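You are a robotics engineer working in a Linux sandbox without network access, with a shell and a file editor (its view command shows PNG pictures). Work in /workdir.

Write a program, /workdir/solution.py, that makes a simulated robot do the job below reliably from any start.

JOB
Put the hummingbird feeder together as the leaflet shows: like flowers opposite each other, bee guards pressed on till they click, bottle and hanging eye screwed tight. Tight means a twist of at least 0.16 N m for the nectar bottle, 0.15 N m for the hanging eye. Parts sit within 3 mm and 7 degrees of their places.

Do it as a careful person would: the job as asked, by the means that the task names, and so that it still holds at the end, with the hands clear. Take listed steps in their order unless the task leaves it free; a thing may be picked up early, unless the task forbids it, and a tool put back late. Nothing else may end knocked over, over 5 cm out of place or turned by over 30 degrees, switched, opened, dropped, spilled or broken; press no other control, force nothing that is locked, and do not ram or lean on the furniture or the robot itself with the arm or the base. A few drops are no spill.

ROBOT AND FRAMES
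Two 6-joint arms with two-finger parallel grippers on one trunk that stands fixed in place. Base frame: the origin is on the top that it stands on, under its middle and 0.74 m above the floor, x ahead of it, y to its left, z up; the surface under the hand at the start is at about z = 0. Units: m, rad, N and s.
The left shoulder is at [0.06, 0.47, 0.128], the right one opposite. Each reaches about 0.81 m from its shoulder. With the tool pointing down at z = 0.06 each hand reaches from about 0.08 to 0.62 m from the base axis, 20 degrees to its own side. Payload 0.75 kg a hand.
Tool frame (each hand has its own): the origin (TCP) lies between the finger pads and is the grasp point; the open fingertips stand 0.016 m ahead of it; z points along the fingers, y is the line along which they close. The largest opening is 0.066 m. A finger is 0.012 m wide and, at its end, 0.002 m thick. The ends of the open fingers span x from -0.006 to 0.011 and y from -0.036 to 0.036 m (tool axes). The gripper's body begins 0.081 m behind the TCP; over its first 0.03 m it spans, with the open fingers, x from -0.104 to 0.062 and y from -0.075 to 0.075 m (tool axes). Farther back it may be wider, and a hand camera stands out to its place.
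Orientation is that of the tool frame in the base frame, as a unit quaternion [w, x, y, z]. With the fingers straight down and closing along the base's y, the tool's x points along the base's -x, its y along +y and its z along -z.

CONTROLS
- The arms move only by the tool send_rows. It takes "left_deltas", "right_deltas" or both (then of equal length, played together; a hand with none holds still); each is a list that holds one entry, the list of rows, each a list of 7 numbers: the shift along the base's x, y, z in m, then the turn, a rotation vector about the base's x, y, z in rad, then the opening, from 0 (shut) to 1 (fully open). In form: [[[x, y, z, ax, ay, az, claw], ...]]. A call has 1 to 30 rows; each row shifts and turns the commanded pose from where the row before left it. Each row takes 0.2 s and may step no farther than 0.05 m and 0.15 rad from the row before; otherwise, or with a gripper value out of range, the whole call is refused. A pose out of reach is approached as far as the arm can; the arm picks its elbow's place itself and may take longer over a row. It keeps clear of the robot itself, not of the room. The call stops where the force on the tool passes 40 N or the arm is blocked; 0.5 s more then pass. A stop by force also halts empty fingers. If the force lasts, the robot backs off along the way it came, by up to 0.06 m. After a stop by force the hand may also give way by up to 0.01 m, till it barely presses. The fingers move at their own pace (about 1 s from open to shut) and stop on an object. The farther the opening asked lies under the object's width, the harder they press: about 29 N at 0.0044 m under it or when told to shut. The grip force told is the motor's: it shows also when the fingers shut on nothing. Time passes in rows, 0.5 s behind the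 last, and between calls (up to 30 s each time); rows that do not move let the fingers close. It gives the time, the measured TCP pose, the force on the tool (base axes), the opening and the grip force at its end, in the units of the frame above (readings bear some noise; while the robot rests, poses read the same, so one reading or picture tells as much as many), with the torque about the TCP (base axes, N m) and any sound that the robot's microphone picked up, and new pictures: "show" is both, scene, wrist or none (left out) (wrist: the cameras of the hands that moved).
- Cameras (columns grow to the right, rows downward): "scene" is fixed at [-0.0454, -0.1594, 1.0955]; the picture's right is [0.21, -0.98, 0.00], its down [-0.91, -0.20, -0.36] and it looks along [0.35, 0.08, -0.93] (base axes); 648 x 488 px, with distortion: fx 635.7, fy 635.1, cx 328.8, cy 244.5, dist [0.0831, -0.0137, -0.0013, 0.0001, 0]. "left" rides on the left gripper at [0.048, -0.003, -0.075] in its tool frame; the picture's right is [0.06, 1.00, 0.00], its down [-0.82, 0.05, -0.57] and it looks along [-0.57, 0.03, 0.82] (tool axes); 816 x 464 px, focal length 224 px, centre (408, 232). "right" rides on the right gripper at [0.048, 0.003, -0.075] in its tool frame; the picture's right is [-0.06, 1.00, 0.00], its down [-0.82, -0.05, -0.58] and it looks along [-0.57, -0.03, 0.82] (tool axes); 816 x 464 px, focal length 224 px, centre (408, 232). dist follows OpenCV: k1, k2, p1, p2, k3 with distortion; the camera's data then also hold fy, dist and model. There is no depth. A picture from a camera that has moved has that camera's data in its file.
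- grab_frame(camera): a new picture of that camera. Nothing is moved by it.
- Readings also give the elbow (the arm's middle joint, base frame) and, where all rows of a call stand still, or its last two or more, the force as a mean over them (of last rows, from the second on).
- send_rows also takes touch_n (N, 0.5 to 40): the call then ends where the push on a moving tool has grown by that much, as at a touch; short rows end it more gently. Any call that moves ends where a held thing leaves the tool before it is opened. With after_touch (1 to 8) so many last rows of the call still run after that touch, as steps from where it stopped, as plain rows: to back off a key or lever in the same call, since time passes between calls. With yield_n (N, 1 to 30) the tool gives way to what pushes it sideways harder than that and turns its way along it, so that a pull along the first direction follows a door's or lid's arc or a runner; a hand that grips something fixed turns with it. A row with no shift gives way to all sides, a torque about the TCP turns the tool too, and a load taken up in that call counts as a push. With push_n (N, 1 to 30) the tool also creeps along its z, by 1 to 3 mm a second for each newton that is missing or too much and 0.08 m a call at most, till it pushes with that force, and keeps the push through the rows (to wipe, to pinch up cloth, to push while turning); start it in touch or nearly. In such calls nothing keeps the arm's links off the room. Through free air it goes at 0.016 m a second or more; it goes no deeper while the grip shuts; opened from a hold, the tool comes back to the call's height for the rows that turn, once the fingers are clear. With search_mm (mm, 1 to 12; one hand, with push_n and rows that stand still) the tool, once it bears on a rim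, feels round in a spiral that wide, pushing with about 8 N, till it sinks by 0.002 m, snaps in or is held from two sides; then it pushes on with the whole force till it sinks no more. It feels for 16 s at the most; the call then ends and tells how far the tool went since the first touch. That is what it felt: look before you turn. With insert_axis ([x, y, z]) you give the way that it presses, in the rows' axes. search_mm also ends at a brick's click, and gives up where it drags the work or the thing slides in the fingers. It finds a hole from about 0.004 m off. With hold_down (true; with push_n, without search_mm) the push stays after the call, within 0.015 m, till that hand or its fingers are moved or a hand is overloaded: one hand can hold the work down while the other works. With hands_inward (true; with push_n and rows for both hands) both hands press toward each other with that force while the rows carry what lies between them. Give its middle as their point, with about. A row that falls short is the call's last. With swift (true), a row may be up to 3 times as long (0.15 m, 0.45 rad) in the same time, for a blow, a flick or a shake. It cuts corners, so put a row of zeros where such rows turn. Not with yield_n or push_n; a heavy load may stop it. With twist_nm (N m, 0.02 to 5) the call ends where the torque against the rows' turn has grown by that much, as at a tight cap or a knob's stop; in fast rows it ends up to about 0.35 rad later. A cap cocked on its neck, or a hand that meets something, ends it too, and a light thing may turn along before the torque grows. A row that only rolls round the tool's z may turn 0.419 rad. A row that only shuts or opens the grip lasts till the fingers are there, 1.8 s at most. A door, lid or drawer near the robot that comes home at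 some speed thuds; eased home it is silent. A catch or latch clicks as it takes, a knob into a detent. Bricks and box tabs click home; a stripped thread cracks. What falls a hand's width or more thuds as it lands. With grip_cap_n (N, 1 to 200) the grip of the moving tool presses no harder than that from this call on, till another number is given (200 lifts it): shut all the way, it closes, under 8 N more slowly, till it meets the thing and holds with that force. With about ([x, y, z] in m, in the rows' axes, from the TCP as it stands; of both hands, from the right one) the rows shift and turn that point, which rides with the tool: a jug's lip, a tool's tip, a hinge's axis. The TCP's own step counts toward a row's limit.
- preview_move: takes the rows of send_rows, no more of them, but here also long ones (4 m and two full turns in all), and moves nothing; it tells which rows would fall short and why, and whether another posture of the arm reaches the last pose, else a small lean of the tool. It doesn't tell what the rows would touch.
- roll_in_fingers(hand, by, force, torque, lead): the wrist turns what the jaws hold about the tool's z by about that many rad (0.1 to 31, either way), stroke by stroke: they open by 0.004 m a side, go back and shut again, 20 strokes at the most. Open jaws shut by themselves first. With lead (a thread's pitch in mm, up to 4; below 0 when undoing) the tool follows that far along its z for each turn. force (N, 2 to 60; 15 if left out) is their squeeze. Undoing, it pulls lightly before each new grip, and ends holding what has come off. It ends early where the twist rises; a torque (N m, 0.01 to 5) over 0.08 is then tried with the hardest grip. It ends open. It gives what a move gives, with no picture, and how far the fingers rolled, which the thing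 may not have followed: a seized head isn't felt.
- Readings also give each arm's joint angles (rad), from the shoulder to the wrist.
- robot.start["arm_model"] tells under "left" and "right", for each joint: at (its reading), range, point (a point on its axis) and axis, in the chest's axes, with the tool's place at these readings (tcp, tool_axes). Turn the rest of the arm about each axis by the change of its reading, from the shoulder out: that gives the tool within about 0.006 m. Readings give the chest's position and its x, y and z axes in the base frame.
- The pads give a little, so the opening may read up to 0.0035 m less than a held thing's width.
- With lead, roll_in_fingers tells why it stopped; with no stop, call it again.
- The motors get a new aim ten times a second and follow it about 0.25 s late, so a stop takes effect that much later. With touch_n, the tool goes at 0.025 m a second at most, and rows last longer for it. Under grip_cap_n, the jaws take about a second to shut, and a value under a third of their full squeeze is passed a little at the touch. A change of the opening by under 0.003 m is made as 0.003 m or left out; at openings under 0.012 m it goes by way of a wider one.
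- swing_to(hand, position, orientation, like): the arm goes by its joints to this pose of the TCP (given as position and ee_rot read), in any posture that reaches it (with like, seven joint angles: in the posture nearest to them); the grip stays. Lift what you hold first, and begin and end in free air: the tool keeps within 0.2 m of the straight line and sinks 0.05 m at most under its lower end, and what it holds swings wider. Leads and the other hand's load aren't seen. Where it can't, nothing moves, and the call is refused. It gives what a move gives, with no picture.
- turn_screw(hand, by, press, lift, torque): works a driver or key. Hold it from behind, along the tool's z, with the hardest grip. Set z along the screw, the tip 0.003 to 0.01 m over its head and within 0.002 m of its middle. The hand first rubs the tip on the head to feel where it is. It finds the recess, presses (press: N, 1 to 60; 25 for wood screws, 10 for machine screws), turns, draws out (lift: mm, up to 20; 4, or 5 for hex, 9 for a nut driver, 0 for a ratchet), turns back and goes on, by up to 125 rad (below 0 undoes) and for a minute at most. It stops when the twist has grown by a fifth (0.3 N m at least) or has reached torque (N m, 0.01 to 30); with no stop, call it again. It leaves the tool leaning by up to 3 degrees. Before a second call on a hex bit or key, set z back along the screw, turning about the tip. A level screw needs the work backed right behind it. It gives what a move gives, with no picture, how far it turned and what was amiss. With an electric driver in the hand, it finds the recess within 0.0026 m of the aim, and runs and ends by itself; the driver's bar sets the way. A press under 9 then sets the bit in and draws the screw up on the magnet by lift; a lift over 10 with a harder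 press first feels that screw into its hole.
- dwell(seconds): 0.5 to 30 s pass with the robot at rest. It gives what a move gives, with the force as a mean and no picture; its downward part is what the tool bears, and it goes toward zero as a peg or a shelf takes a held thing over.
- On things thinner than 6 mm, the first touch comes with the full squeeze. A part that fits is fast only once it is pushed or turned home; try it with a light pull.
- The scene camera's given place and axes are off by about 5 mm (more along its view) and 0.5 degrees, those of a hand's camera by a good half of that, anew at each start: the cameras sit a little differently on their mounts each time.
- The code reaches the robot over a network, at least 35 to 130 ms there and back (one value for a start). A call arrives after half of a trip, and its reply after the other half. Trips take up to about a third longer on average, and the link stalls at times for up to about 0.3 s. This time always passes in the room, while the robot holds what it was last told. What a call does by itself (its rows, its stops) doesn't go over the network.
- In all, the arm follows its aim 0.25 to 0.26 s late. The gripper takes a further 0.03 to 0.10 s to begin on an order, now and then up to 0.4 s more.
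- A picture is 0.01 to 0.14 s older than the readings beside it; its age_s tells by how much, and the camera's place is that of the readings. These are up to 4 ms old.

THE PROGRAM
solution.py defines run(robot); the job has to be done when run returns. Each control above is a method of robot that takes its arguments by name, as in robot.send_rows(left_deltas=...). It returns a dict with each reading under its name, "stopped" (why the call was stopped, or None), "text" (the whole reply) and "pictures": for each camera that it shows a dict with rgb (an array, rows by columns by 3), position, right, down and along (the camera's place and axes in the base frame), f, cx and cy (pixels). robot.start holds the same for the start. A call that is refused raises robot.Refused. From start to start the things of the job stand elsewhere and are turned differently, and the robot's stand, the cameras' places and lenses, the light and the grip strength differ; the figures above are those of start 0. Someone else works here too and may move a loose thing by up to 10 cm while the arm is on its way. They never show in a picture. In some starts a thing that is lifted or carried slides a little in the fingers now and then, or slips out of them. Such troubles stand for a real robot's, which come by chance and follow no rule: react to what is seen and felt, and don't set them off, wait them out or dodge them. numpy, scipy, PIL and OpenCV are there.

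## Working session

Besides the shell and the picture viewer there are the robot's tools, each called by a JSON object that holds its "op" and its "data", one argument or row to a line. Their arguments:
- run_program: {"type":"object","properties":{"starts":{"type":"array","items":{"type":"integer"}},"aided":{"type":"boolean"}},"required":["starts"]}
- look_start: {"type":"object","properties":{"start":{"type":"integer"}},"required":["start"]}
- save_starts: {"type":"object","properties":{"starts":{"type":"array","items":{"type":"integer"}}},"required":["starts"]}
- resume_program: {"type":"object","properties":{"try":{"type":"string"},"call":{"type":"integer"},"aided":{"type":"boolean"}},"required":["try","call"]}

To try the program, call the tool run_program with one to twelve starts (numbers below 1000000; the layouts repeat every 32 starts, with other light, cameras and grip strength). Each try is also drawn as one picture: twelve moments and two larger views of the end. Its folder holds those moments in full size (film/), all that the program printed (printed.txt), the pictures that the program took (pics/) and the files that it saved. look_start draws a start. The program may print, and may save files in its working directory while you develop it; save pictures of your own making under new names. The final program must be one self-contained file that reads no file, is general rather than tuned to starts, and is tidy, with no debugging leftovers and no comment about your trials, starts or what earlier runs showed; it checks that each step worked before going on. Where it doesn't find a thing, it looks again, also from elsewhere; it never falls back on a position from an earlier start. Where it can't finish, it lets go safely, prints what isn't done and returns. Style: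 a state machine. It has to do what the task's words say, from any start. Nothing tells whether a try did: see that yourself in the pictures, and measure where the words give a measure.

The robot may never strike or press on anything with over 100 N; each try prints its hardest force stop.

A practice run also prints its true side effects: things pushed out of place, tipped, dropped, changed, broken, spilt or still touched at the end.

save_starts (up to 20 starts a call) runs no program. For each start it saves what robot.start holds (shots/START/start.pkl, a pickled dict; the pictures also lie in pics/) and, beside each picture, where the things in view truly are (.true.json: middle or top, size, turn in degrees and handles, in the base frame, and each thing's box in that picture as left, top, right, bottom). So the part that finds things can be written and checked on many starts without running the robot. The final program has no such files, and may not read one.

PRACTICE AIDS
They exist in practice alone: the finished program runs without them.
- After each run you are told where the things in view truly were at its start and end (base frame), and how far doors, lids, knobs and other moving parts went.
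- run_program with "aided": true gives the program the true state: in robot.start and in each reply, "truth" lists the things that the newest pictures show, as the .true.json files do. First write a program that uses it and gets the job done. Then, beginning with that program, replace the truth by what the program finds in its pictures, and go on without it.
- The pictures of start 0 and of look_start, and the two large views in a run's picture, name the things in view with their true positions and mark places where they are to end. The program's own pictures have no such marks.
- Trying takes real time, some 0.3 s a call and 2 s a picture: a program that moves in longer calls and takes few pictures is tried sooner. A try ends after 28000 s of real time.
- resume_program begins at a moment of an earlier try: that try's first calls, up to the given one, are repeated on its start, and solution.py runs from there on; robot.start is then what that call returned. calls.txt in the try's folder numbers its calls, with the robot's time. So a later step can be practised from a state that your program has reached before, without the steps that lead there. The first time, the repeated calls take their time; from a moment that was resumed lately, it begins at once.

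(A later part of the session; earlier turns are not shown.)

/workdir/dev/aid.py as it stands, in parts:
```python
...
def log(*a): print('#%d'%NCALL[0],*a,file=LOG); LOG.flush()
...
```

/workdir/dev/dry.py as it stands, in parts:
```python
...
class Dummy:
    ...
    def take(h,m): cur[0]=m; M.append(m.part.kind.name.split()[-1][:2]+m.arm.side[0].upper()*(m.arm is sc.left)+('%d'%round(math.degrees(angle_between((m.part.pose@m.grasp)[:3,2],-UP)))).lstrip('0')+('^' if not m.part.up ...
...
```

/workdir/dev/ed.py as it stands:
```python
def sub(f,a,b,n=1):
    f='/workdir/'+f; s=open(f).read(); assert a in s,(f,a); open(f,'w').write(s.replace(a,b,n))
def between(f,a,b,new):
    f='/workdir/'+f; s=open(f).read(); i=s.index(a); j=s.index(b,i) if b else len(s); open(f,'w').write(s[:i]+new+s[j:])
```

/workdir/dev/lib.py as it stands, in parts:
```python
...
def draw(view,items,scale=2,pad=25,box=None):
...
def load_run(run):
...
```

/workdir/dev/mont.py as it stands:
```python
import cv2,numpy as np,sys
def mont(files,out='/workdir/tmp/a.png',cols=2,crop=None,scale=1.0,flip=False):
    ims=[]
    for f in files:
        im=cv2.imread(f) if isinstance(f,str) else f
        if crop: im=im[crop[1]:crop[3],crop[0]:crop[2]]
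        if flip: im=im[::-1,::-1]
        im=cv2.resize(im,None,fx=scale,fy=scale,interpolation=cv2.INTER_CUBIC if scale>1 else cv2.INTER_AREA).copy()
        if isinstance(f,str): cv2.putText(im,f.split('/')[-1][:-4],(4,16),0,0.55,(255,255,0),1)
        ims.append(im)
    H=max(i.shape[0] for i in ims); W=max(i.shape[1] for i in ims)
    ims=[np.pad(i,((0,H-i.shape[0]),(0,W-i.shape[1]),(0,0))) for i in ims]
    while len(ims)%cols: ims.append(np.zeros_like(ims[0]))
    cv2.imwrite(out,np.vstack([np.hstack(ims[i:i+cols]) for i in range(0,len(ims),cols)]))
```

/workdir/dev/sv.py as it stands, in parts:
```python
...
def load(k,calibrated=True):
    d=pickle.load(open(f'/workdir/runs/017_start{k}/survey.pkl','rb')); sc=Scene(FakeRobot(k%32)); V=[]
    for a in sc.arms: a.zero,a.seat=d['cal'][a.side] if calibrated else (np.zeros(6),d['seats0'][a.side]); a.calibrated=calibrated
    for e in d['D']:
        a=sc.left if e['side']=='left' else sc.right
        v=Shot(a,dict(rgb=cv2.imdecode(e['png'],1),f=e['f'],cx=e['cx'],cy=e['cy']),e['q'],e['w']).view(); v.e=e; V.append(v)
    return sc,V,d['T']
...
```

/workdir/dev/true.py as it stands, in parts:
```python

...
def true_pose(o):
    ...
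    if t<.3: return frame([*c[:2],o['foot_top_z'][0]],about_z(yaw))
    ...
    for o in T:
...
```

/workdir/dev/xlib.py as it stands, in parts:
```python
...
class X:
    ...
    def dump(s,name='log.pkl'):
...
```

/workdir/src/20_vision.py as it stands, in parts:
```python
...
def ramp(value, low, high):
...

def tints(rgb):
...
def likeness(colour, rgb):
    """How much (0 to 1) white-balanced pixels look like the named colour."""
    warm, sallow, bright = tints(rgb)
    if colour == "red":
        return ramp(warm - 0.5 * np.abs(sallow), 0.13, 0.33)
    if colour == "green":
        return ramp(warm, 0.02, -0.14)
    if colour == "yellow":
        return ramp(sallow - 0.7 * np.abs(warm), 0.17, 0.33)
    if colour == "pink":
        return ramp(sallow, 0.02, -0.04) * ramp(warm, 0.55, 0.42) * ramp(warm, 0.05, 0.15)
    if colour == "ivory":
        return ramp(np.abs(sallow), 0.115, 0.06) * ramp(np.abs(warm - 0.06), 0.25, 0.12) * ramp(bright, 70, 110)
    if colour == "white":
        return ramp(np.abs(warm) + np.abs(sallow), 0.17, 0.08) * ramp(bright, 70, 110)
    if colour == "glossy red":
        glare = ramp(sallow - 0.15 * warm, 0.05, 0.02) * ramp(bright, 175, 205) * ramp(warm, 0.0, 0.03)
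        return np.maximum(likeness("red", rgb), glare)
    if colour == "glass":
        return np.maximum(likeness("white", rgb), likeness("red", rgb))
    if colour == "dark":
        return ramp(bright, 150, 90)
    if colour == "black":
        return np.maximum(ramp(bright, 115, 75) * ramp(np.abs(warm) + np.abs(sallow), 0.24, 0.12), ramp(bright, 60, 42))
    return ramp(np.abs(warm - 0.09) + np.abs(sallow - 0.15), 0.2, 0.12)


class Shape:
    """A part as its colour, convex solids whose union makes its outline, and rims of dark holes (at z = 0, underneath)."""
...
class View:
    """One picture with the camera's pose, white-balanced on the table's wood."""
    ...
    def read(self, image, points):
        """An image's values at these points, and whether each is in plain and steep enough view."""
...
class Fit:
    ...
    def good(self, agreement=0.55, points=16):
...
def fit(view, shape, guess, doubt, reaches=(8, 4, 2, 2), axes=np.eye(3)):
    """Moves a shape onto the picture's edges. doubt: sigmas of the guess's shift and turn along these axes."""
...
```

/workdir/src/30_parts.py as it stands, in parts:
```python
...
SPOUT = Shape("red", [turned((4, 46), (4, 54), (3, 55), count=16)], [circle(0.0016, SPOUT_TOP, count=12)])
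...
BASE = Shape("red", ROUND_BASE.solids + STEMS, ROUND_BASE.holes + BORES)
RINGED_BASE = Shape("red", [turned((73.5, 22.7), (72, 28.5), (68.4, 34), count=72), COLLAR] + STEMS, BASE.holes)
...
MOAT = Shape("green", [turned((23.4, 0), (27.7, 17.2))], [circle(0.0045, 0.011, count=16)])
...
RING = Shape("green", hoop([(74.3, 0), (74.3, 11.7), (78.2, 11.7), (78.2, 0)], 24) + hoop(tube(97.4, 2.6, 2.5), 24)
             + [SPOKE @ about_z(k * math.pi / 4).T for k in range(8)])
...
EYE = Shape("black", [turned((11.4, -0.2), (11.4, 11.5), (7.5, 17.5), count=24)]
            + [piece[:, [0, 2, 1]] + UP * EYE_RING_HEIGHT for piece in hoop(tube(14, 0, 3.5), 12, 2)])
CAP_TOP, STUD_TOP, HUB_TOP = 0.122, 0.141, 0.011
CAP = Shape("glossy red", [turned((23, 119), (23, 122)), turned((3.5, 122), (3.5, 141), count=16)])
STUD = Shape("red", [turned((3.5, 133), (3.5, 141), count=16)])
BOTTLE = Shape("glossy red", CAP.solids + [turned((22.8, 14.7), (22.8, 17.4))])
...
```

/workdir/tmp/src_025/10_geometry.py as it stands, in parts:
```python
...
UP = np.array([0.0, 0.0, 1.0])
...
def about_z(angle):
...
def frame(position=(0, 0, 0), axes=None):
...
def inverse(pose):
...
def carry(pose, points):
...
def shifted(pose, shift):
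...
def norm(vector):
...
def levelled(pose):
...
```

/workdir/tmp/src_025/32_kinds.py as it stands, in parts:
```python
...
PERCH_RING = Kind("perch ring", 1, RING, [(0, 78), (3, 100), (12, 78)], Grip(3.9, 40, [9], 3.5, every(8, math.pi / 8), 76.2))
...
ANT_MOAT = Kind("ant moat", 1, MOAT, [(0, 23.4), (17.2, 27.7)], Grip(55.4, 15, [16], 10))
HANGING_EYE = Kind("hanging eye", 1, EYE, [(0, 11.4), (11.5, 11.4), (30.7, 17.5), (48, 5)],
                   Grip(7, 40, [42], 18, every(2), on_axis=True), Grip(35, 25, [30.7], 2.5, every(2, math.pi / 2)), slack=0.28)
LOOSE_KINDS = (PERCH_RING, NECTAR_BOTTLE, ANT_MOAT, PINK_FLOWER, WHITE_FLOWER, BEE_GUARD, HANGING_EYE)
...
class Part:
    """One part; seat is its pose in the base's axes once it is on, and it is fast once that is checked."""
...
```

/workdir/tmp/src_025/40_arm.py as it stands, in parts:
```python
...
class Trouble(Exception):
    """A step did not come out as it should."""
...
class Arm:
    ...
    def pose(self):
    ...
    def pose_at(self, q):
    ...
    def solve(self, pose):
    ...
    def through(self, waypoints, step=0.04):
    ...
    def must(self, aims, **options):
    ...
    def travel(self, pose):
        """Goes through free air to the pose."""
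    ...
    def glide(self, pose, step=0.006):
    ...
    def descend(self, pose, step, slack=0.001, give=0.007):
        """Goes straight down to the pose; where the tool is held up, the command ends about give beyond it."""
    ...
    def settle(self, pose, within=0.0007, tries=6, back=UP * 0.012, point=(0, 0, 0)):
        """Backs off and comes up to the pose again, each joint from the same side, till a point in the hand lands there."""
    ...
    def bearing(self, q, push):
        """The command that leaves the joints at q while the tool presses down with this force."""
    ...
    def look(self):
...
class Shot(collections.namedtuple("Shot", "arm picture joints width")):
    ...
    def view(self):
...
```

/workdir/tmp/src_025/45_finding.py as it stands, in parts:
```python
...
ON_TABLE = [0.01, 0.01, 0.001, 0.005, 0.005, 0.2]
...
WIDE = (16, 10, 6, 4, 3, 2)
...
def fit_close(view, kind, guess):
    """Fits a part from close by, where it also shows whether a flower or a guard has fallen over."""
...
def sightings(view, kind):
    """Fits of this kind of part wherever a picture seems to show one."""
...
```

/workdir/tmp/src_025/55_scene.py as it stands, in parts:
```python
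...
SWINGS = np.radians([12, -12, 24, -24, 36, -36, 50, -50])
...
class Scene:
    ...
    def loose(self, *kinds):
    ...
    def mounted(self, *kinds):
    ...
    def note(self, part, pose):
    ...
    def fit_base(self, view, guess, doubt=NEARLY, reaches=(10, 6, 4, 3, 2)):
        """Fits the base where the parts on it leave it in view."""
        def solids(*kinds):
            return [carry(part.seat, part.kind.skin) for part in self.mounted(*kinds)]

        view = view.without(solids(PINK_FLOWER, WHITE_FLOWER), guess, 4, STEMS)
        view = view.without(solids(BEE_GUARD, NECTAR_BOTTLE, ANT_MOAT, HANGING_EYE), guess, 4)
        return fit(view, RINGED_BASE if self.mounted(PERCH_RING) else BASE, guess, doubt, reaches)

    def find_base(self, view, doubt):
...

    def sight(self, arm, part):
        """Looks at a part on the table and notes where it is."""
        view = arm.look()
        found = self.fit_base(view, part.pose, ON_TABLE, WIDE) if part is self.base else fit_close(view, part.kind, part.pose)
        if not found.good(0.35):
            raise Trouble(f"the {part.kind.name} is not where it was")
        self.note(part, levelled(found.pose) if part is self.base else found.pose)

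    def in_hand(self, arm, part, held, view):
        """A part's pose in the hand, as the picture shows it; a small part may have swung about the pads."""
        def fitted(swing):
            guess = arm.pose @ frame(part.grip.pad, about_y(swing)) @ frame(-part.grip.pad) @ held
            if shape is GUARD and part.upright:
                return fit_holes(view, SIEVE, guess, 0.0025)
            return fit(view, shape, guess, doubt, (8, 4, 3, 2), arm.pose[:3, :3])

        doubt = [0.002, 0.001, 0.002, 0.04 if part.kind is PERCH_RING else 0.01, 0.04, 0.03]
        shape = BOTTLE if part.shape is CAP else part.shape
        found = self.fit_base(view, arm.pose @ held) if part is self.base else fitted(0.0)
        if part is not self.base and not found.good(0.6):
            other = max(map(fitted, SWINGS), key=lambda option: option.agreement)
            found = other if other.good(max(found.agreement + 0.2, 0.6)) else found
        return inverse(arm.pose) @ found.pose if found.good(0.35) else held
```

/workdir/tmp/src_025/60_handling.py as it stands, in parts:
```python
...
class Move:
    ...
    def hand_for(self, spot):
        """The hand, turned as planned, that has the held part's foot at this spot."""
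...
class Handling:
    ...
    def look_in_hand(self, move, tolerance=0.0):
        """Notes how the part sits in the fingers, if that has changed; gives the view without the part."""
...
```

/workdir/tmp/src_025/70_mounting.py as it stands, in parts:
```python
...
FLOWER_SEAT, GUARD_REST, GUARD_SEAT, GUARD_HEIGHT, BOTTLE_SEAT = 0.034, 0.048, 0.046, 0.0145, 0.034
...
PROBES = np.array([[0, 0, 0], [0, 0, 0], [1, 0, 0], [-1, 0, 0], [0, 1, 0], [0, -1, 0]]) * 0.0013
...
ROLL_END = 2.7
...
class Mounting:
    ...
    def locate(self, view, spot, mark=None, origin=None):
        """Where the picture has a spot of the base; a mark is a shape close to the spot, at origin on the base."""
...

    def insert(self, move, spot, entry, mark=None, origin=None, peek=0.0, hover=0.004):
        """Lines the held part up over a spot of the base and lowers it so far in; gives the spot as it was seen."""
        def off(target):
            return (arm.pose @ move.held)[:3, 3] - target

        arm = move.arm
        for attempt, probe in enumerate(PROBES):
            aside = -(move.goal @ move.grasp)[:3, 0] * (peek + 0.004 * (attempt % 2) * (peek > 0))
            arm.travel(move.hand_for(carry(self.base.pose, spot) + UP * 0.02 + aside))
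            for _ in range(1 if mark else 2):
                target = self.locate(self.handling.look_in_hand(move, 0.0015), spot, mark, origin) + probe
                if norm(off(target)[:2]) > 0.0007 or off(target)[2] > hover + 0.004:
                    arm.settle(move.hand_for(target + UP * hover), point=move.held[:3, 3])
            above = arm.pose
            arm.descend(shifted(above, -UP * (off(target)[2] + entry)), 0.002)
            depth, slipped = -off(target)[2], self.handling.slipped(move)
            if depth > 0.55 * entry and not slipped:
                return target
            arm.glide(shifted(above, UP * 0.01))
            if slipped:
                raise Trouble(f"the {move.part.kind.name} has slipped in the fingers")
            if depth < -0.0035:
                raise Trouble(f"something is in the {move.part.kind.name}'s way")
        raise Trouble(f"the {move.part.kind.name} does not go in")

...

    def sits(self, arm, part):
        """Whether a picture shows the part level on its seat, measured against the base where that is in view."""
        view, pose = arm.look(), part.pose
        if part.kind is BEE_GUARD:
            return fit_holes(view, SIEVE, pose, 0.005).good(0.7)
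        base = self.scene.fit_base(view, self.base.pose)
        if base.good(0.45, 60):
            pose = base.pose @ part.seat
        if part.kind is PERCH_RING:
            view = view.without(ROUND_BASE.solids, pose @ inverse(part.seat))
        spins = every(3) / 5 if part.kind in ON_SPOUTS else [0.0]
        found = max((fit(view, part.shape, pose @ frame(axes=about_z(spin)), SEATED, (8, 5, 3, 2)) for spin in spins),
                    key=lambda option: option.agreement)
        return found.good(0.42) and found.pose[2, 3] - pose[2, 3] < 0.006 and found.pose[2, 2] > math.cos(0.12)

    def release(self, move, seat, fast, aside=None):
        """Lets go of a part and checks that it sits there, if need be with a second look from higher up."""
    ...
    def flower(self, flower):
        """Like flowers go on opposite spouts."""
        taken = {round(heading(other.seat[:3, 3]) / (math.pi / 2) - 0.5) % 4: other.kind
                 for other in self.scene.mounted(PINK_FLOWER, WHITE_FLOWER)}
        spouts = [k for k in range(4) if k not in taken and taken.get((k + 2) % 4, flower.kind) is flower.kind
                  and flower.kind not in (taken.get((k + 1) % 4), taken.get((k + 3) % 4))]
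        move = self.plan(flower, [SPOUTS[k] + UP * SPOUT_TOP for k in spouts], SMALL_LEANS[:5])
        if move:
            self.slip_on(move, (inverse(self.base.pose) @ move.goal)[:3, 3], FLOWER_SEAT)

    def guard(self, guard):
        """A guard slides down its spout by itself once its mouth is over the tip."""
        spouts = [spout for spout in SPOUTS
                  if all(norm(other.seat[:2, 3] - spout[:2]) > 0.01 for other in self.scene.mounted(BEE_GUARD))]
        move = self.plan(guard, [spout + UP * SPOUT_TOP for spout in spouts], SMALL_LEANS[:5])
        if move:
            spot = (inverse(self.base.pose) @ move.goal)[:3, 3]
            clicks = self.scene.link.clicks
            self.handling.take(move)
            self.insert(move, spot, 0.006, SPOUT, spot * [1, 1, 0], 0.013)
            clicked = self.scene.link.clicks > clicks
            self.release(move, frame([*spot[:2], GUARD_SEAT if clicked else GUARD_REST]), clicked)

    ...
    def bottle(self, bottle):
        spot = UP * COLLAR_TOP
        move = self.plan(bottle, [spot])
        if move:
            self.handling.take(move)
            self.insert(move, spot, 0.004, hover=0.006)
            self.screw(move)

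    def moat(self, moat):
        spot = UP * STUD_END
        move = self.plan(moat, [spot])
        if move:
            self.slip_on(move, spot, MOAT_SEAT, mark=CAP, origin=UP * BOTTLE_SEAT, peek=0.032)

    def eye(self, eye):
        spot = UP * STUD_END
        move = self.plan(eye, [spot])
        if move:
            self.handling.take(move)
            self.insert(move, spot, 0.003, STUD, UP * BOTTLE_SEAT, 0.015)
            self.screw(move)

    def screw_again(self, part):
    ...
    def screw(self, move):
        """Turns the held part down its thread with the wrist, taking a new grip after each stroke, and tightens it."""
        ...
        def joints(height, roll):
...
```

```bash
cd /workdir/dev; export OMP_NUM_THREADS=1; sed -n '/^#488 TAKE/,/^#513/p' ../runs/025_start20/log.txt | cut -c1-130 | head -40; python3 - <<'E'
from lib import *
for r in sorted(glob.glob('/workdir/runs/02[2-5]_*')):
    run=r.split('/')[-1]; d=pickle.load(open(r+'/rec.pkl','rb')); L=open(r+'/log.txt').read().split('\n'); take=None
    for i,l in enumerate(L):
        if ' TAKE ' in l: take=l
        if take and 'eye' in take and '175.' in take and '    slipped ' in l:
            n=int(l.split()[0][1:]); ns=[k for k in sorted(d['SHOTS']) if k<=n][-2:]; out=[]
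            for k in ns:
                T={o['name']:o for o in d['SHOTS'][k]['truth'] or []}
                if 'hanging eye' in T and 'nectar bottle' in T: e,b=T['hanging eye'],T['nectar bottle']; out.append(f"{np.round((np.array(e['centre'])-b['centre'])[:2]*1000)} foot {e['foot_top_z'][0]} tilt {e['tilt']}")
            print(run,n,out,L[i+1][:40])
E
```

```text
#488 TAKE hanging eye right score 5.0 [ 294.7 -119.2] -> [ 465.4 -404.3  175. ] tilts 0 0
#491      fit black 0.79/84 [-3.8  2.  -0.3] [ 0.   0.  -0.1]
#491   seen [ 290.9 -117.2] T(291 -117 z0 yaw59 tilt0)
#493      fit black 0.77/100 [-0.9 -0.1 -0.3] [ 0.1  0.1 -1.3]
#493   seen [ 290.  -117.3] T(291 -117 z0 yaw59 tilt0)
#494     settled 1 [ 1.1  0.4 -1.3]
#498      fit black 0.66/38 [ 1.8  1.9 -2.5] [ 3.4 -1.5 -0.9]
#498   held [-3.1 -0.8  3. ] w 0.0053 26.8 T(291 -115 z21 yaw57 tilt0)
#500      fit black 0.88/41 [ 0.7 -0.5  0.4] [-0.4 -0.7 -0.4]
#500      fit stud 0.94/18 [-2.2 -0.3  0. ] [-0. -0. -0.]
#502     settled 2 [0.6 0.4 0.1]
#503     down 1 [ 0.5  0.4 -7.3] short -0.1 7.4
#504      fit black 0.90/40 [ 0.5 -0.   0.2] [-0.1 -0.4  0.2]
#504     slipped False [0. 0. 0.] 0
#504   in [ 1.1  0.6 -3.2] [9.3 1.4 7.4]
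#505     bear 9 [ 466.  -405.4  211.5] roll -2.56 lag 0.003 [11.7  0.8 16.8] -0.02 0.0039
#507     bear 9 [ 465.3 -400.6  211.3] roll 2.69 lag 0.011 [ 8.4  3.4 12.5] 0.07 0.0036
#508     bear 0 [ 465.1 -400.6  211.4] roll 2.69 lag -0.002 [-1.2  0.9 -4.4] -0.03 0.0036
#510     bear 0 [ 463.3 -402.6  212.7] roll -0.44 lag -0.008 [-6.5 -1.6 -7.7] -0.01 0.0459
#511 TROUBLE the fingers do not hold the hanging eye rightly
#541 survey bas(469 -414)
#543      fit black 0.35/88 [-0.9 -0.1 -0.1] [-0.  0. -2.]
#543   seen [ 468.5 -414.2] T(448 -395 z156 yaw-134 tilt51)
#545      fit black 0.27/93 [ 0.1 -1.3  0. ] [ 0.  -0.  -9.6]
#545 TROUBLE the hanging eye is not where it was
#575 survey bas(466 -415)
#577      fit black 0.26/82 [-3.8  8.  -0. ] [  0.   -0.  -20.7]
#577 TROUBLE the hanging eye is not where it was
#606 survey bas(468 -414)
#608      fit black 0.07/86 [-1.3  2.2  0. ] [0.  0.  0.1]
#608 TROUBLE the hanging eye is not where it was
#637 survey bas(467 -413)
#639      fit black 0.36/81 [-4.6 10.5  0.1] [ -0.   -0.  -47.6]
#639   seen [ 462.7 -403.4] T(448 -395 z156 yaw-134 tilt51)
#641      fit black 0.23/99 [-3.7  3.5 -0.1] [-0.  -0.  -1.5]
#641 TROUBLE the hanging eye is not where it was
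#671 survey bas(466 -414)
#673      fit black 0.15/92 [-3.4 -1.1 -0.1] [ 0.  -0.  -4.1]
#673 TROUBLE the hanging eye is not where it was
#702 survey bas(469 -414)
022_start45 488 ['[-10.  -3.] foot 0.187 tilt 6', '[2. 0.] foot 0.17 tilt 6'] #491      fit black 0.92/49 [-0.1  0.3 -
022_start45 496 ['[-9. -4.] foot 0.193 tilt 6', '[3. 1.] foot 0.171 tilt 7'] #496   in [-1.3 -0.3 -3.6] [3.  8.9 5.3]
022_start60 528 ['[-10.  -7.] foot 0.195 tilt 0', '[4. 1.] foot 0.172 tilt 6'] #528   in [ 0.4 -1.1 -4. ] [ 9.5 16.  10
022_start67 569 ['[-9. -5.] foot 0.189 tilt 8', '[3. 2.] foot 0.171 tilt 8'] #569   in [-1.1 -1.6 -5.7] [4.2 7.5 4.3]
022_start74 479 ['[-10.   6.] foot 0.195 tilt 0', '[ 0. -1.] foot 0.171 tilt 0'] #479   in [-0.4  0.1 -3.7] [8.9 4.4 8.9]
024_start11 519 ['[-2. -8.] foot 0.194 tilt 10', '[3. 3.] foot 0.174 tilt 10'] #519   in [-0.1  0.1 -2.6] [3.6 8.9 6.9]
024_start12 456 ['[-8. -6.] foot 0.196 tilt 1', '[1. 1.] foot 0.174 tilt 0'] #456   in [-1.  -0.7 -3.6] [3.7 9.5 5.1]
024_start14 576 ['[-16.  -5.] foot 0.196 tilt 1', '[0. 0.] foot 0.171 tilt 0'] #576   in [ 0.2 -0.3 -3.1] [ 0.8 -1.2 -0
024_start2 825 ['[-12.  11.] foot 0.2 tilt 1', '[ 1. -1.] foot 0.175 tilt 0'] #825   in [-0.6 -0.8 -3. ] [7.1 2.  5.3]
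024_start4 688 ['[-10.  -7.] foot 0.19 tilt 5', '[1. 2.] foot 0.17 tilt 6'] #688   in [-1.  -1.5 -5.4] [ 5.4 14.6 12
024_start5 575 ['[-8.  9.] foot 0.198 tilt 5', '[ 0. -1.] foot 0.174 tilt 6'] #575   in [ 0.8 -0.3 -1.9] [ 6.4  1.5 10
024_start6 481 ['[-15. -11.] foot 0.195 tilt 0', '[4. 3.] foot 0.17 tilt 11'] #481   in [ 0.5  0.8 -4.2] [ 5.1 11.5  6
024_start8 571 ['[-10. -13.] foot 0.197 tilt 1', '[0. 0.] foot 0.171 tilt 0'] #571   in [-2.1 -0.3 -6. ] [6.3 9.8 7. ]
025_start15 650 ['[-13.   4.] foot 0.194 tilt 0', '[1. 0.] foot 0.171 tilt 0'] #650   in [-0.1  0.5 -4.5] [10.2  4.   5
025_start16 583 ['[-16.   0.] foot 0.182 tilt 15', '[-5.  0.] foot 0.17 tilt 10'] #586      fit black 0.76/50 [-0.2  0.1 -
025_start16 590 ['[-24.  -1.] foot 0.185 tilt 9', '[0. 0.] foot 0.171 tilt 1'] #590   in [-1.7  0.8 -5.1] [ 1.9  9.6 11
025_start18 545 ['[-3. 12.] foot 0.197 tilt 2', '[ 1. -3.] foot 0.175 tilt 2'] #545   in [-0.2 -0.2 -3.2] [11.   1.1  5
025_start19 537 ['[-10.  -3.] foot 0.194 tilt 4', '[2. 0.] foot 0.174 tilt 3'] #537   in [-0.2 -1.  -3.5] [ 6.2 18.   5
025_start2 599 ['[-10.   8.] foot 0.196 tilt 1', '[ 2. -1.] foot 0.175 tilt 1'] #599   in [ 0.1 -0.3 -3.1] [12.2  2.7 11
025_start20 504 ['[-10.   6.] foot 0.196 tilt 1', '[ 3. -1.] foot 0.176 tilt 1'] #504   in [ 1.1  0.6 -3.2] [9.3 1.4 7.4]
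025_start21 570 ['[-11. -11.] foot 0.195 tilt 0', '[0. 0.] foot 0.172 tilt 0'] #570   in [-1.6 -1.  -4.4] [11.2 16.2  5
025_start23 658 ['[-9. -7.] foot 0.197 tilt 1', '[-1. -1.] foot 0.172 tilt 1'] #658   in [-1.2  0.  -4.5] [ 3.9 10.2  5
025_start9 565 ['[-10.  -5.] foot 0.189 tilt 1', '[0. 1.] foot 0.174 tilt 1'] #565   in [-0.7  0.5 -2.9] [ 4.8 14.3 13
```

```bash
cd /workdir/dev; export OMP_NUM_THREADS=1; cat > ey2.py <<'E'
from lib import *
C=[]
for r in sorted(glob.glob('/workdir/runs/02[2-5]_*')):
    run=r.split('/')[-1]; L=open(r+'/log.txt').read().split('\n')
    idx=[i for i,l in enumerate(L) if 'TAKE hanging' in l and '175.' in l]
    if not idx: continue
    sc,d,shot=load_run(run)
    for i in idx:
        h=[l for l in L[i:i+30] if '  held' in l]
        if not h: continue
        n=int(h[0].split()[0][1:]); ns=[k for k in sorted(d['SHOTS']) if k>=n][:3]; item=[]
        for k in ns:
            F=[f for f in d['FITS'] if f[0]==k]; e=[f for f in F if f[1]=='black']
            if not e: break
            sh=shot(k); v=sh.view(); v.rgb=v.rgb.astype(np.float16)
            item.append(dict(run=run,n=k,v=vars(v),H=sc.right.pose_at(sh.joints),e=e[0],stud=[f for f in F if f[1]=='red'],truth=d['SHOTS'][k]['truth']))
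        C.append(item)
pickle.dump(C,open('/workdir/tmp/eyc.pkl','wb')); print(len(C))
E
python3 ey2.py; cat > ey3.py <<'E'
from lib import *
import lib
C=pickle.load(open('/workdir/tmp/eyc.pkl','rb'))
def mk(c):
    v=View.__new__(View); v.__dict__.update(c['v']); v.rgb=v.rgb.astype(np.float32); return v
old=lib.likeness
def lk(colour,rgb):
    w,s,b=tints(rgb)
    if colour=='dim': return ramp(b,150,90)*ramp(w,-.12,-.02)*ramp(w,.4,.25)
    return old(colour,rgb)
lib.likeness=lk
ims=[]
for item in C:
    c=item[0]; held0=inverse(c['H'])@c['e'][2]; s=f"{c['run'][:3]}_{c['run'][9:]:3} {c['n']}"
    for name in('black','dim'):
        sh=Shape(name,EYE.solids); s+=' |'
        for c in item[:2]:
            v=mk(c); H=c['H']; f=fit(v,sh,H@held0,[0.002, 0.001, 0.002, 0.01, 0.08, 0.03],(8,4,3,2),H[:3,:3]); h=inverse(H)@f.pose
            T={o['name']:o for o in c['truth'] or []}
            s+=' %.2f x%+.1f z%+.1f sw%+3.0f'%(f.agreement,*((h-held0)[[0,2],3]*1000),math.degrees(math.asin(h[0,2])))
            if name=='dim' and c is item[-1 if len(item)<2 else 1]:
                s+=' T%d'%T['hanging eye']['tilt']; ims.append(draw(v,[(sh,f.pose)],2,box=(355,130,455,270)))
    print(s)
mont(ims,cols=8)
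E
python3 ey3.py
```

```text
27
022_45  479 | 0.62 x-4.7 z+0.5 sw +9 0.75 x+0.1 z-0.0 sw +0 | 0.97 x-1.9 z+0.6 sw +5 0.86 x-0.7 z+2.9 sw +7 T6
022_60  523 | 0.85 x-1.0 z+0.7 sw +3 0.80 x-0.8 z+0.6 sw +3 | 1.00 x-0.8 z+0.7 sw +2 1.00 x-0.7 z+0.5 sw +3 T0
022_67  558 | 0.47 x-3.1 z-0.9 sw -1 0.77 x-2.4 z+1.8 sw +6 | 0.98 x-3.0 z+2.3 sw +7 0.91 x-2.1 z+1.6 sw +6 T8
022_74  469 | 0.69 x-2.7 z+0.2 sw +4 0.97 x-1.6 z+0.1 sw +2 | 1.00 x-2.2 z+0.2 sw +3 0.93 x-1.4 z-0.0 sw +2 T0
024_11  512 | 0.69 x-3.1 z+4.0 sw +6 0.80 x-2.5 z+2.4 sw +8 | 0.96 x-2.6 z+1.9 sw +9 0.89 x-1.8 z+1.3 sw +8 T10
024_12  451 | 0.55 x-3.5 z-0.7 sw +8 0.83 x-1.7 z+0.1 sw +3 | 1.00 x-1.7 z+0.4 sw +3 0.91 x-1.5 z-0.1 sw +3 T1
024_14  520 | 0.17 x+0.9 z+0.7 sw +2 0.52 x-2.6 z+1.9 sw +6 | 0.43 x-2.3 z+1.7 sw +6 0.47 x-2.2 z+2.0 sw +6 T20
024_14  569 | 0.57 x-5.2 z+0.2 sw +9 0.86 x-2.4 z+0.1 sw +4 | 1.00 x-2.4 z+0.3 sw +3 1.00 x-2.2 z+0.1 sw +3 T1
024_2   818 | 0.81 x-5.7 z+0.5 sw+10 0.92 x-2.6 z+0.6 sw +5 | 1.00 x-2.5 z+0.5 sw +4 1.00 x-2.5 z+0.5 sw +4 T1
024_4   635 | 0.82 x-5.8 z+1.4 sw +9 0.67 x-0.5 z+0.8 sw +8 | 1.00 x-2.1 z+0.4 sw +4 0.62 x+0.2 z-0.0 sw +1 T8
024_4   683 | 0.42 x-2.4 z+0.8 sw +9 0.77 x-1.3 z+0.5 sw +7 | 0.98 x-1.7 z+0.7 sw +7 0.91 x-1.1 z+0.2 sw +7 T5
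024_5   565 | 0.78 x-0.3 z-1.9 sw +9 0.93 x+3.9 z+0.9 sw -1 | 1.00 x+2.3 z+1.1 sw +0 0.93 x+4.0 z+0.7 sw -1 T5
024_6   473 | 0.40 x-4.7 z+0.0 sw +8 0.94 x-2.9 z+0.2 sw +4 | 1.00 x-2.8 z+0.6 sw +3 0.97 x-2.6 z+0.1 sw +3 T0
024_8   564 | 0.93 x-4.9 z+0.4 sw +9 0.93 x-1.4 z+0.5 sw +2 | 1.00 x-1.4 z+0.5 sw +2 0.95 x-1.3 z+0.4 sw +2 T1
025_15  645 | 0.67 x-1.9 z+0.3 sw +4 0.86 x-1.4 z+0.1 sw +3 | 0.97 x-1.5 z+0.3 sw +3 0.98 x-1.3 z+0.2 sw +3 T0
025_16  525 | 0.66 x-5.1 z+0.1 sw+10 0.92 x-2.1 z+0.1 sw +4 | 0.97 x-2.2 z+0.3 sw +4 0.97 x-2.0 z-0.0 sw +4 T1
025_16  575 | 0.75 x+2.5 z+1.3 sw -3 0.94 x+4.6 z+0.2 sw -5 | 1.00 x+4.4 z+0.5 sw -6 0.89 x+4.6 z-0.1 sw -5 T15
025_18  522 | 0.92 x-0.1 z+0.2 sw+54 0.79 x-0.3 z+1.2 sw+54 | 0.91 x+0.3 z-0.2 sw+54 0.92 x+0.3 z-0.5 sw+54 T8
025_18  537 | 0.56 x-2.5 z+0.4 sw+10 0.83 x-0.4 z+1.0 sw +5 | 1.00 x-0.9 z+1.3 sw +6 0.86 x-0.5 z+1.0 sw +5 T2
025_19  483 | 0.90 x-5.0 z+0.6 sw +9 1.00 x-1.4 z+0.0 sw +3 | 1.00 x-1.3 z+0.2 sw +3 0.97 x-1.3 z+0.0 sw +3 T1
025_19  532 | 0.59 x-0.3 z-0.2 sw +6 1.00 x-0.0 z-0.3 sw +6 | 1.00 x-0.4 z+0.6 sw +5 0.96 x+0.0 z-0.6 sw +6 T4
025_2   543 | 0.55 x-2.6 z+0.6 sw +9 0.64 x-1.7 z+0.7 sw +8 | 1.00 x-1.5 z+0.3 sw +8 0.95 x-1.7 z+0.4 sw +8 T5
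025_2   592 | 0.62 x-3.7 z+0.4 sw +8 0.89 x-1.1 z+0.8 sw +4 | 1.00 x-1.2 z+1.0 sw +3 1.00 x-0.9 z+0.5 sw +3 T1
025_20  498 | 0.62 x-3.5 z+0.7 sw +8 0.88 x-1.1 z+0.7 sw +4 | 1.00 x-1.2 z+0.8 sw +3 0.89 x-1.0 z+0.4 sw +4 T1
025_21  561 | 0.46 x-4.6 z-0.3 sw +9 0.88 x-2.3 z+0.1 sw +3 | 0.91 x-2.1 z+0.1 sw +3 0.97 x-2.3 z+0.2 sw +3 T0
025_23  651 | 0.93 x-0.8 z+0.9 sw +3 0.79 x-0.3 z+0.3 sw +2 | 1.00 x-0.6 z+0.9 sw +3 0.90 x-0.3 z+0.2 sw +2 T1
025_9   559 | 0.44 x-2.1 z+0.5 sw +6 0.86 x-0.4 z+0.3 sw +4 | 1.00 x-0.5 z+0.6 sw +3 0.95 x-0.3 z+0.1 sw +4 T1
```

View /workdir/tmp/a.png

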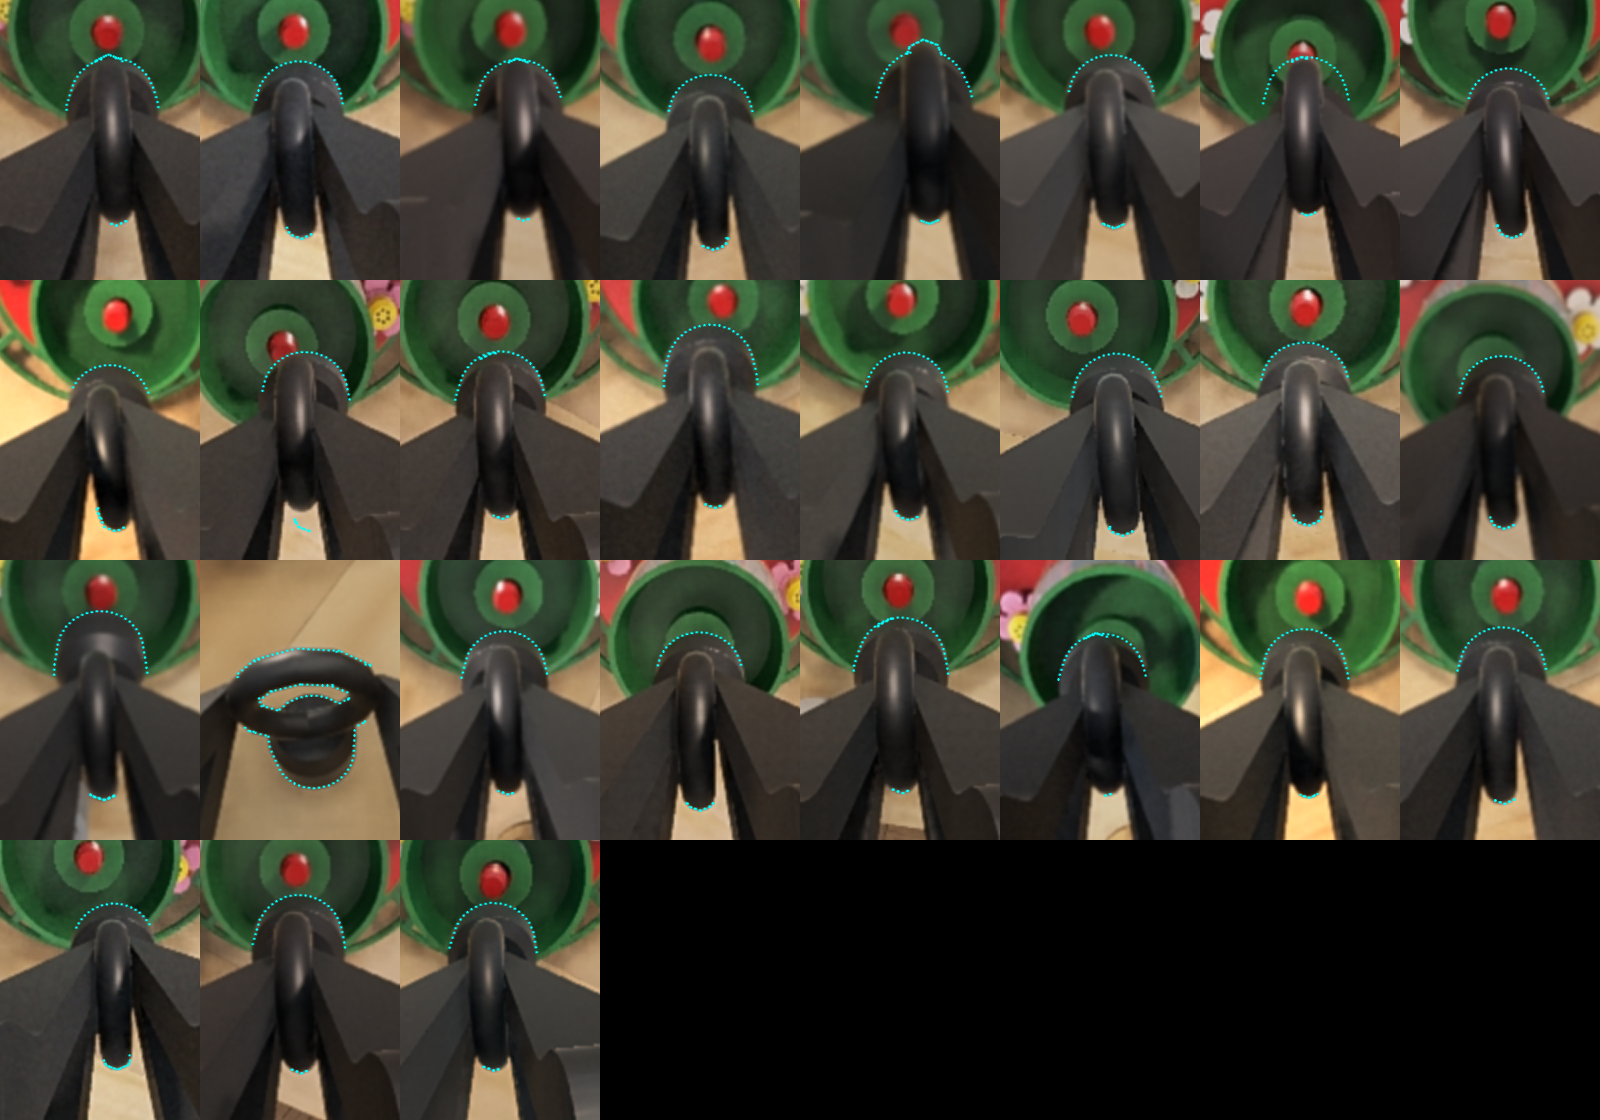

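```bash
cd /workdir; cat src/35_room.py | head -60; cat > tmp/p.py <<'E'
import sys; sys.path.insert(0,'/workdir/dev')
from ed import *
sub('src/20_vision.py','''    if colour == "black":
''','''    if colour == "dim":
        return ramp(bright, 150, 90) * ramp(warm, -0.12, -0.02) * ramp(warm, 0.4, 0.25)
    if colour == "black":
''')
sub('src/30_parts.py','''CAP_TOP, STUD_TOP, HUB_TOP''','''CLOSE_EYE = Shape("dim", EYE.solids)
CAP_TOP, STUD_TOP, HUB_TOP''')
S='src/55_scene.py'
sub(S,'''        return fit(view, RINGED_BASE if self.mounted(PERCH_RING) else BASE, guess, doubt, reaches)
''','''        shape = RINGED_BASE if self.mounted(PERCH_RING) else BASE
        found = fit(view, shape, guess, doubt, reaches)
        if found.good(0.3) and not found.good(0.85):
            others = [fit(view, shape, shifted(found.pose, UP * rise), doubt, (4, 3, 2)) for rise in (0.004, -0.004)]
            found = max([found] + others, key=lambda option: option.agreement * (1.0 if option is found else 0.9))
        return found
''')
between(S,'    def sight(self','    def in_hand','''    def sight(self, arm, part):
        """Looks at a part on the table, if need be also around its place, and notes where it is."""
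        def away(found):
            return norm(Part(part.kind, found.pose).place - part.place)

        view = arm.look()
        found = self.fit_base(view, part.pose, ON_TABLE, WIDE) if part is self.base else fit_close(view, part.kind, part.pose)
        if part in self.loose(*LOOSE_KINDS) and not found.good(0.55):
            others = [other for other in sightings(view, part.kind) if other.good(max(found.agreement + 0.15, 0.55))]
            found = min((other for other in others if away(other) < 0.03), key=away, default=found)
        if not found.good(0.35):
            raise Trouble(f"the {part.kind.name} is not where it was")
        self.note(part, levelled(found.pose) if part is self.base else found.pose)

''')
sub(S,'''        doubt = [0.002, 0.001, 0.002, 0.04 if part.kind is PERCH_RING else 0.01, 0.04, 0.03]
        shape = BOTTLE if part.shape is CAP else part.shape
''','''        shape = {CAP: BOTTLE, EYE: CLOSE_EYE}.get(part.shape, part.shape)
        doubt = [0.002, 0.001, 0.002, 0.04 if shape is RING else 0.01, 0.08 if shape is CLOSE_EYE else 0.04, 0.03]
''')
sub(S,'''            other = max(map(fitted, SWINGS), key=lambda option: option.agreement)
''','''            other = max(map(fitted, SWINGS), key=lambda option: option.merit)
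''')
M='src/70_mounting.py'
between(M,'    def insert(self','    def sits(self','''    def insert(self, move, spot, entry, enough, mark=None, origin=None, peek=0.0, hover=0.004):
        """Lines the held part up over a spot of the base and lowers it in, at least enough; gives the spot as it was seen."""
        def off(target):
            return (arm.pose @ move.held)[:3, 3] - target

        arm, name = move.arm, move.part.kind.name
        for attempt, probe in enumerate(PROBES):
            aside = -(move.goal @ move.grasp)[:3, 0] * (peek + 0.004 * (attempt % 2) * (peek > 0))
            arm.travel(move.hand_for(carry(self.base.pose, spot) + UP * 0.02 + aside))
            for _ in range(1 if mark else 2):
                target = self.locate(self.handling.look_in_hand(move, 0.001), spot, mark, origin) + probe
                if (arm.pose @ move.held)[2, 2] < math.cos(0.22):
                    raise Trouble(f"the {name} sits askew in the fingers")
                if norm(off(target)[:2]) > 0.0007 or off(target)[2] > hover + 0.004:
                    arm.settle(move.hand_for(target + UP * hover), point=move.held[:3, 3])
            above = arm.pose
            arm.descend(shifted(above, -UP * (off(target)[2] + entry)), 0.002)
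            depth, slipped = -off(target)[2], self.handling.slipped(move)
            if depth > enough and not slipped:
                return target
            arm.glide(shifted(above, UP * 0.01))
            if slipped:
                raise Trouble(f"the {name} has slipped in the fingers")
            if depth < -0.0045:
                raise Trouble(f"something is in the {name}'s way")
        raise Trouble(f"the {name} does not go in")

    def slip_on(self, move, spot, seat, mark, origin, peek):
        """Takes a part, slides it down over the pin that ends at the spot and lets it go on its seat."""
        self.handling.take(move)
        target = self.insert(move, spot, 0.008, 0.0065, mark, origin, peek)
        hand = move.hand_for(target + UP * (seat + 0.001 - spot[2]))
        move.arm.descend(hand, 0.003, 0.002)
        if move.arm.pose[2, 3] > hand[2, 3] + 0.005:
            move.arm.glide(move.hand_for(target + UP * 0.01))
            raise Trouble(f"the {move.part.kind.name} does not slide down")
        self.release(move, frame([*spot[:2], seat], levelled(inverse(self.base.pose) @ move.goal)[:3, :3]), True)

''')
sub(M,'''        found = max((fit(view, part.shape, pose @ frame''','''        shape = CLOSE_EYE if part.kind is HANGING_EYE else part.shape
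        found = max((fit(view, shape, pose @ frame''')
sub(M,'''            self.slip_on(move, (inverse(self.base.pose) @ move.goal)[:3, 3], FLOWER_SEAT)
''','''            spot = (inverse(self.base.pose) @ move.goal)[:3, 3]
            self.slip_on(move, spot, FLOWER_SEAT, SPOUT, spot * [1, 1, 0], 0.019)
''')
sub(M,'self.insert(move, spot, 0.006, SPOUT','self.insert(move, spot, 0.006, 0.0033, SPOUT')
sub(M,'self.insert(move, spot, 0.004, hover=0.006)','self.insert(move, spot, 0.004, 0.0022, hover=0.006)')
sub(M,'MOAT_SEAT, mark=CAP, origin=UP * BOTTLE_SEAT, peek=0.032)','MOAT_SEAT, CAP, UP * BOTTLE_SEAT, 0.032)')
sub(M,'''            self.insert(move, spot, 0.003, STUD, UP * BOTTLE_SEAT, 0.015)
            self.screw(move)
''','''            for _ in range(3):
                self.insert(move, spot, 0.004, 0.002, STUD, UP * BOTTLE_SEAT, 0.018)
                if self.catches(move):
                    self.screw(move)
                    return
            raise Trouble("the hanging eye does not catch its thread")

    def catches(self, move):
        """Gives the eye its first turn, about its own axis; gives whether the feeder then follows a light pull."""
        arm, hand, moat = self.arm, self.arm.pose, self.scene.mounted(ANT_MOAT)[0]
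        foot, rolls = frame((hand @ move.held)[:3, 3]), np.linspace(0, ROLL_END - arm.joints[5], 5)
        path = [foot @ frame(axes=about_z(-roll)) @ inverse(foot) @ hand for roll in rolls]
        arm.must(arm.through([arm.bearing(arm.solve(pose), 9) for pose in path]), free=False)
        hand, gaps = arm.pose, []
        for rise in (0.0, 0.01):
            arm.glide(shifted(hand, UP * rise), 0.003)
            seen = fit(arm.look(), MOAT, moat.pose, [0.005, 0.005, 0.008, 0.02, 0.02, 0.001], WIDE)
            gaps.append(arm.pose[2, 3] - seen.pose[2, 3])
        caught = seen.good(0.3) and gaps[1] - gaps[0] < 0.005
        arm.glide(hand if caught else shifted(hand, UP * 0.025), 0.003)
        return caught
''')
E
python3 tmp/p.py; cat dev/dry2.sh; sed -n 1,80p dev/dry.py; ls dev
```

```text
# ---------------------------------------------------------------- clearance

BODY = np.array([[x, y, z] for z in (-0.081, -0.13) for x, y in
                 [(0.062, -0.03), (0.062, 0), (0.062, 0.03), (-0.104, -0.025), (-0.104, 0.025), (-0.07, -0.03), (-0.07, 0.03)]
                 + [(x, y) for x in (-0.035, 0.0, 0.035) for y in (-0.075, -0.04, 0.04, 0.075)]]
                + [[0.062, y, -0.066] for y in (-0.02, 0.02)] + [[0.0, 0.0, -0.07]])
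FINGER = np.array([[x, y, z] for xs, ys, z in [((-2, 8), (2,), 15), ((-7, 11), (8,), 0), ((-12, 14), (15,), -14),
                                              ((-17, 17), (3, 22), -28), ((-22, 25), (5, 22, 40), -40),
                                              ((-30, 25), (5, 42), -62)] for x in xs for y in ys])
FIXTURES = [(0.0, 0.0, 0.05, 0.06), (-0.02, 0.0, 0.04, 1.0), (0.03, 0.47, 0.12, 0.05), (0.03, -0.47, 0.12, 0.05),
            (0.06, 0.47, 0.092, 0.21), (0.06, -0.47, 0.092, 0.21)]


def beyond(*sides):
    """The distance from a convex body, given the distances beyond its sides."""
    return np.sqrt(sum(np.maximum(side, 0) ** 2 for side in sides)) + np.minimum(np.max(sides, axis=0), 0)


class Room:
    """What the arms keep clear of: the table, the leaflet and upright cylinders (x, y, radius, top)."""

    def __init__(self):
        self.things = {}
        self.put_leaflet(on_table(0.45, 0.0), 0.32)

    def put_leaflet(self, foot, half_width=0.22):
        self.panel, self.half_width = foot @ frame(axes=about_y(LEAFLET_LEAN)), half_width

    def from_leaflet(self, points):
        behind, aside, up = ((points - self.panel[:3, 3]) @ self.panel[:3, :3]).T
        return beyond(-behind, np.abs(aside) - self.half_width, up - 0.3)

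    def cylinders(self, without):
        return np.array(FIXTURES + [c for name, thing in self.things.items() if name not in without for c in thing]).T

    def gap(self, points, without=()):
        """The least distance of the points from anything but the named things."""
        x, y, radius, top = self.cylinders(without)
        apart = beyond(np.hypot(points[:, :1] - x, points[:, 1:2] - y) - radius, points[:, 2:] - top)
        least = min(apart.min(), self.from_leaflet(points).min())
        return float(least if "table" in without else min(least, points[:, 2].min()))

    def margin(self, places, without=()):
        """How far places on the table are from anything but the named things."""
        x, y, radius, _ = self.cylinders(without)
        apart = np.hypot(places[:, :1] - x, places[:, 1:2] - y) - radius
        return np.minimum(apart.min(axis=1), self.from_leaflet(np.c_[places, np.zeros(len(places))]))
(timeout 570 python3 dry.py $1 "range(0,32,2)" $2 > ../tmp/d0.txt 2>&1 &  timeout 570 python3 dry.py $1 "range(1,32,2)" $2 > ../tmp/d1.txt 2>&1; wait); cat ../tmp/d0.txt ../tmp/d1.txt | cut -c1-230
# kinematic dry run: perfect arms, no vision
from lib import *
import lib,time,traceback
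import os; FLIP=os.environ.get('FLIP')
class Dummy:
    def without(s,*a,**k): return s
    def share(s,*a): return 1
def dry(k,jolt=None,verbose=False):
    job=Job(FakeRobot(k)); sc=job.scene; T=true_things(k); furnish_scene(sc,T); sc.parts.remove(sc.base); job.mounting.base=sc.base; sc.room.things.pop('leaflet',None)
    o=[o for o in T if o['name']=='leaflet']; o=o[0] if o else dict(centre=[.62,0],yaw=-90); y=math.radians(o['yaw']+90)
    sc.room.put_leaflet(on_table(*o['centre'][:2],y)@frame([-.092,0,0])); rng=np.random.default_rng(k+100*(jolt or 0))
    for p in sc.loose(NECTAR_BOTTLE):
        if not p.upright:
            for _ in range(200):
                P=p.kind.resting(p.place,about_z(rng.uniform(0,6.28))@LYING); c=np.array(p.kind.cylinders(P))
                if (sc.room.margin(c[:,:2],[p])-c[:,2]).min()>.002: sc.note(p,P); break
    if jolt:
        p=([sc.base]*4+sc.parts)[rng.integers(4+len(sc.parts))]
        for _ in range(200):
            a=rng.uniform(0,6.28); P=shifted(p.pose,about_z(a)[:,0]*rng.uniform(.05,.1)); c=np.array(p.kind.cylinders(P))
            if (sc.room.margin(c[:,:2],[p])-c[:,2]).min()>.004 and abs(P[1,3])<.53: sc.note(p,P); break
    if FLIP:
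        for p in [sc.loose(PINK_FLOWER)[0],sc.loose(WHITE_FLOWER)[1]]+sc.loose(BEE_GUARD)[:3]:
            sc.note(p,p.kind.resting(p.place,about_z(rng.uniform(0,6.28))@(UPSIDE_DOWN if p.kind is not BEE_GUARD else [UPSIDE_DOWN,LYING,ON_SHOULDER][rng.integers(3)])))
    Q={a:a.solve(a.home) for a in sc.arms}; M=[]; cur=[None]; gaps=[1]
    for a in sc.arms: a.aim=Q[a]; a.adrift=False; a.lead*=0
    Arm.joints=property(lambda a:Q[a]); Arm.width=property(lambda a:max(a.opening,cur[0].grip.width if cur[0] else 0)); Arm.look=lambda a:Dummy()
    def send(a,aims,free=True,**o):
        for q in aims: assert (q>a.limits[:,0]-.02).all() and (q<a.limits[:,1]+.02).all(),'limit'
        a.aim=Q[a]=aims[-1]; return 'twist' if 'twist_nm' in o and rng.random()<.4 else None
    Arm.send=send; Arm.bearing=lambda a,q,f:(setattr(a.link,'clicks',a.link.clicks+1),q)[1]; Mounting.tighten=lambda s,q:True
    lib.fit=lambda v,s,g,*a,**k:Fit(g,1,200); lib.fit_resting=lambda v,k,g:Fit(g,1,200); lib.fit_holes=lambda v,k,g,r:Fit(g,1,200); lib.fit_close=lambda v,k,g:Fit(g,1,200)
    def take(h,m): cur[0]=m; M.append(m.part.kind.name.split()[-1][:2]+m.arm.side[0].upper()*(m.arm is sc.left)+('%d'%round(math.degrees(angle_between((m.part.pose@m.grasp)[:3,2],-UP)))).lstrip('0')+('^' if not m.part.upright and m.goal[2,2]>.9 else '' if m.goal[2,3]>.02 and m.part.upright else '>')); _take(h,m)
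    Handling.take=take
    st=State.RING; t=time.time()
    try:
        while st is not State.FINISH and len(M)<45: st=getattr(job,st.name.lower())()
    except Trouble as e: M.append(f'TROUBLE {e} base {sc.base.place}')
    except AssertionError as e: M.append('ASSERT '+traceback.format_exc()[-600:])
    return M,time.time()-t,job
_take=Handling.take; _j=Arm.joints; _w=Arm.width
def one(k,j=0):
    Arm.joints,Arm.width=_j,_w
    return dry(k,j)
if __name__=='__main__':
    N=[]
    for j in eval(sys.argv[1]):
      for k in eval(sys.argv[2]):
        M,t,job=one(k,j); N.append(len(M))
        if len(M)>int(sys.argv[3]) or M[-1][:4] in('TROU','ASSE') or not job.scene.mounted(HANGING_EYE): print(k,j,len(M),'%.0fs'%t,' '.join(m for m in M if len(m)>2),flush=True)
    print('moves',np.mean(N),max(N))
aid.py
b1.py
b2.py
ba.py
ba2.py
build.sh
c1.py
cb.py
cb2.py
d1.py
d2.py
d3.py
dry.py
dry2.sh
e1.py
e10.py
e11.py
e12.py
e13.py
e14.py
e2.py
e3.py
e4.py
e5.py
e6.py
e7.py
e8.py
e9.py
ed.py
ev.py
ey2.py
ey3.py
fb.py
fl.py
fl2.py
fl3.py
full.py
fv.py
fv2.py
g.py
g1.py
g2.py
g3.py
g4.py
g5.py
g6.py
gh.py
gh2.py
gh3.py
gh4.py
gh5.py
gh6.py
hd.py
ih.py
ins.py
k1.py
lib.py
m.py
mont.py
p1.py
p2.py
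plot.py
sp.py
sp2.py
sp3.py
st.py
st2.py
sv.py
sv2.py
t.py
tr.sh
true.py
v1.py
xlib.py
```

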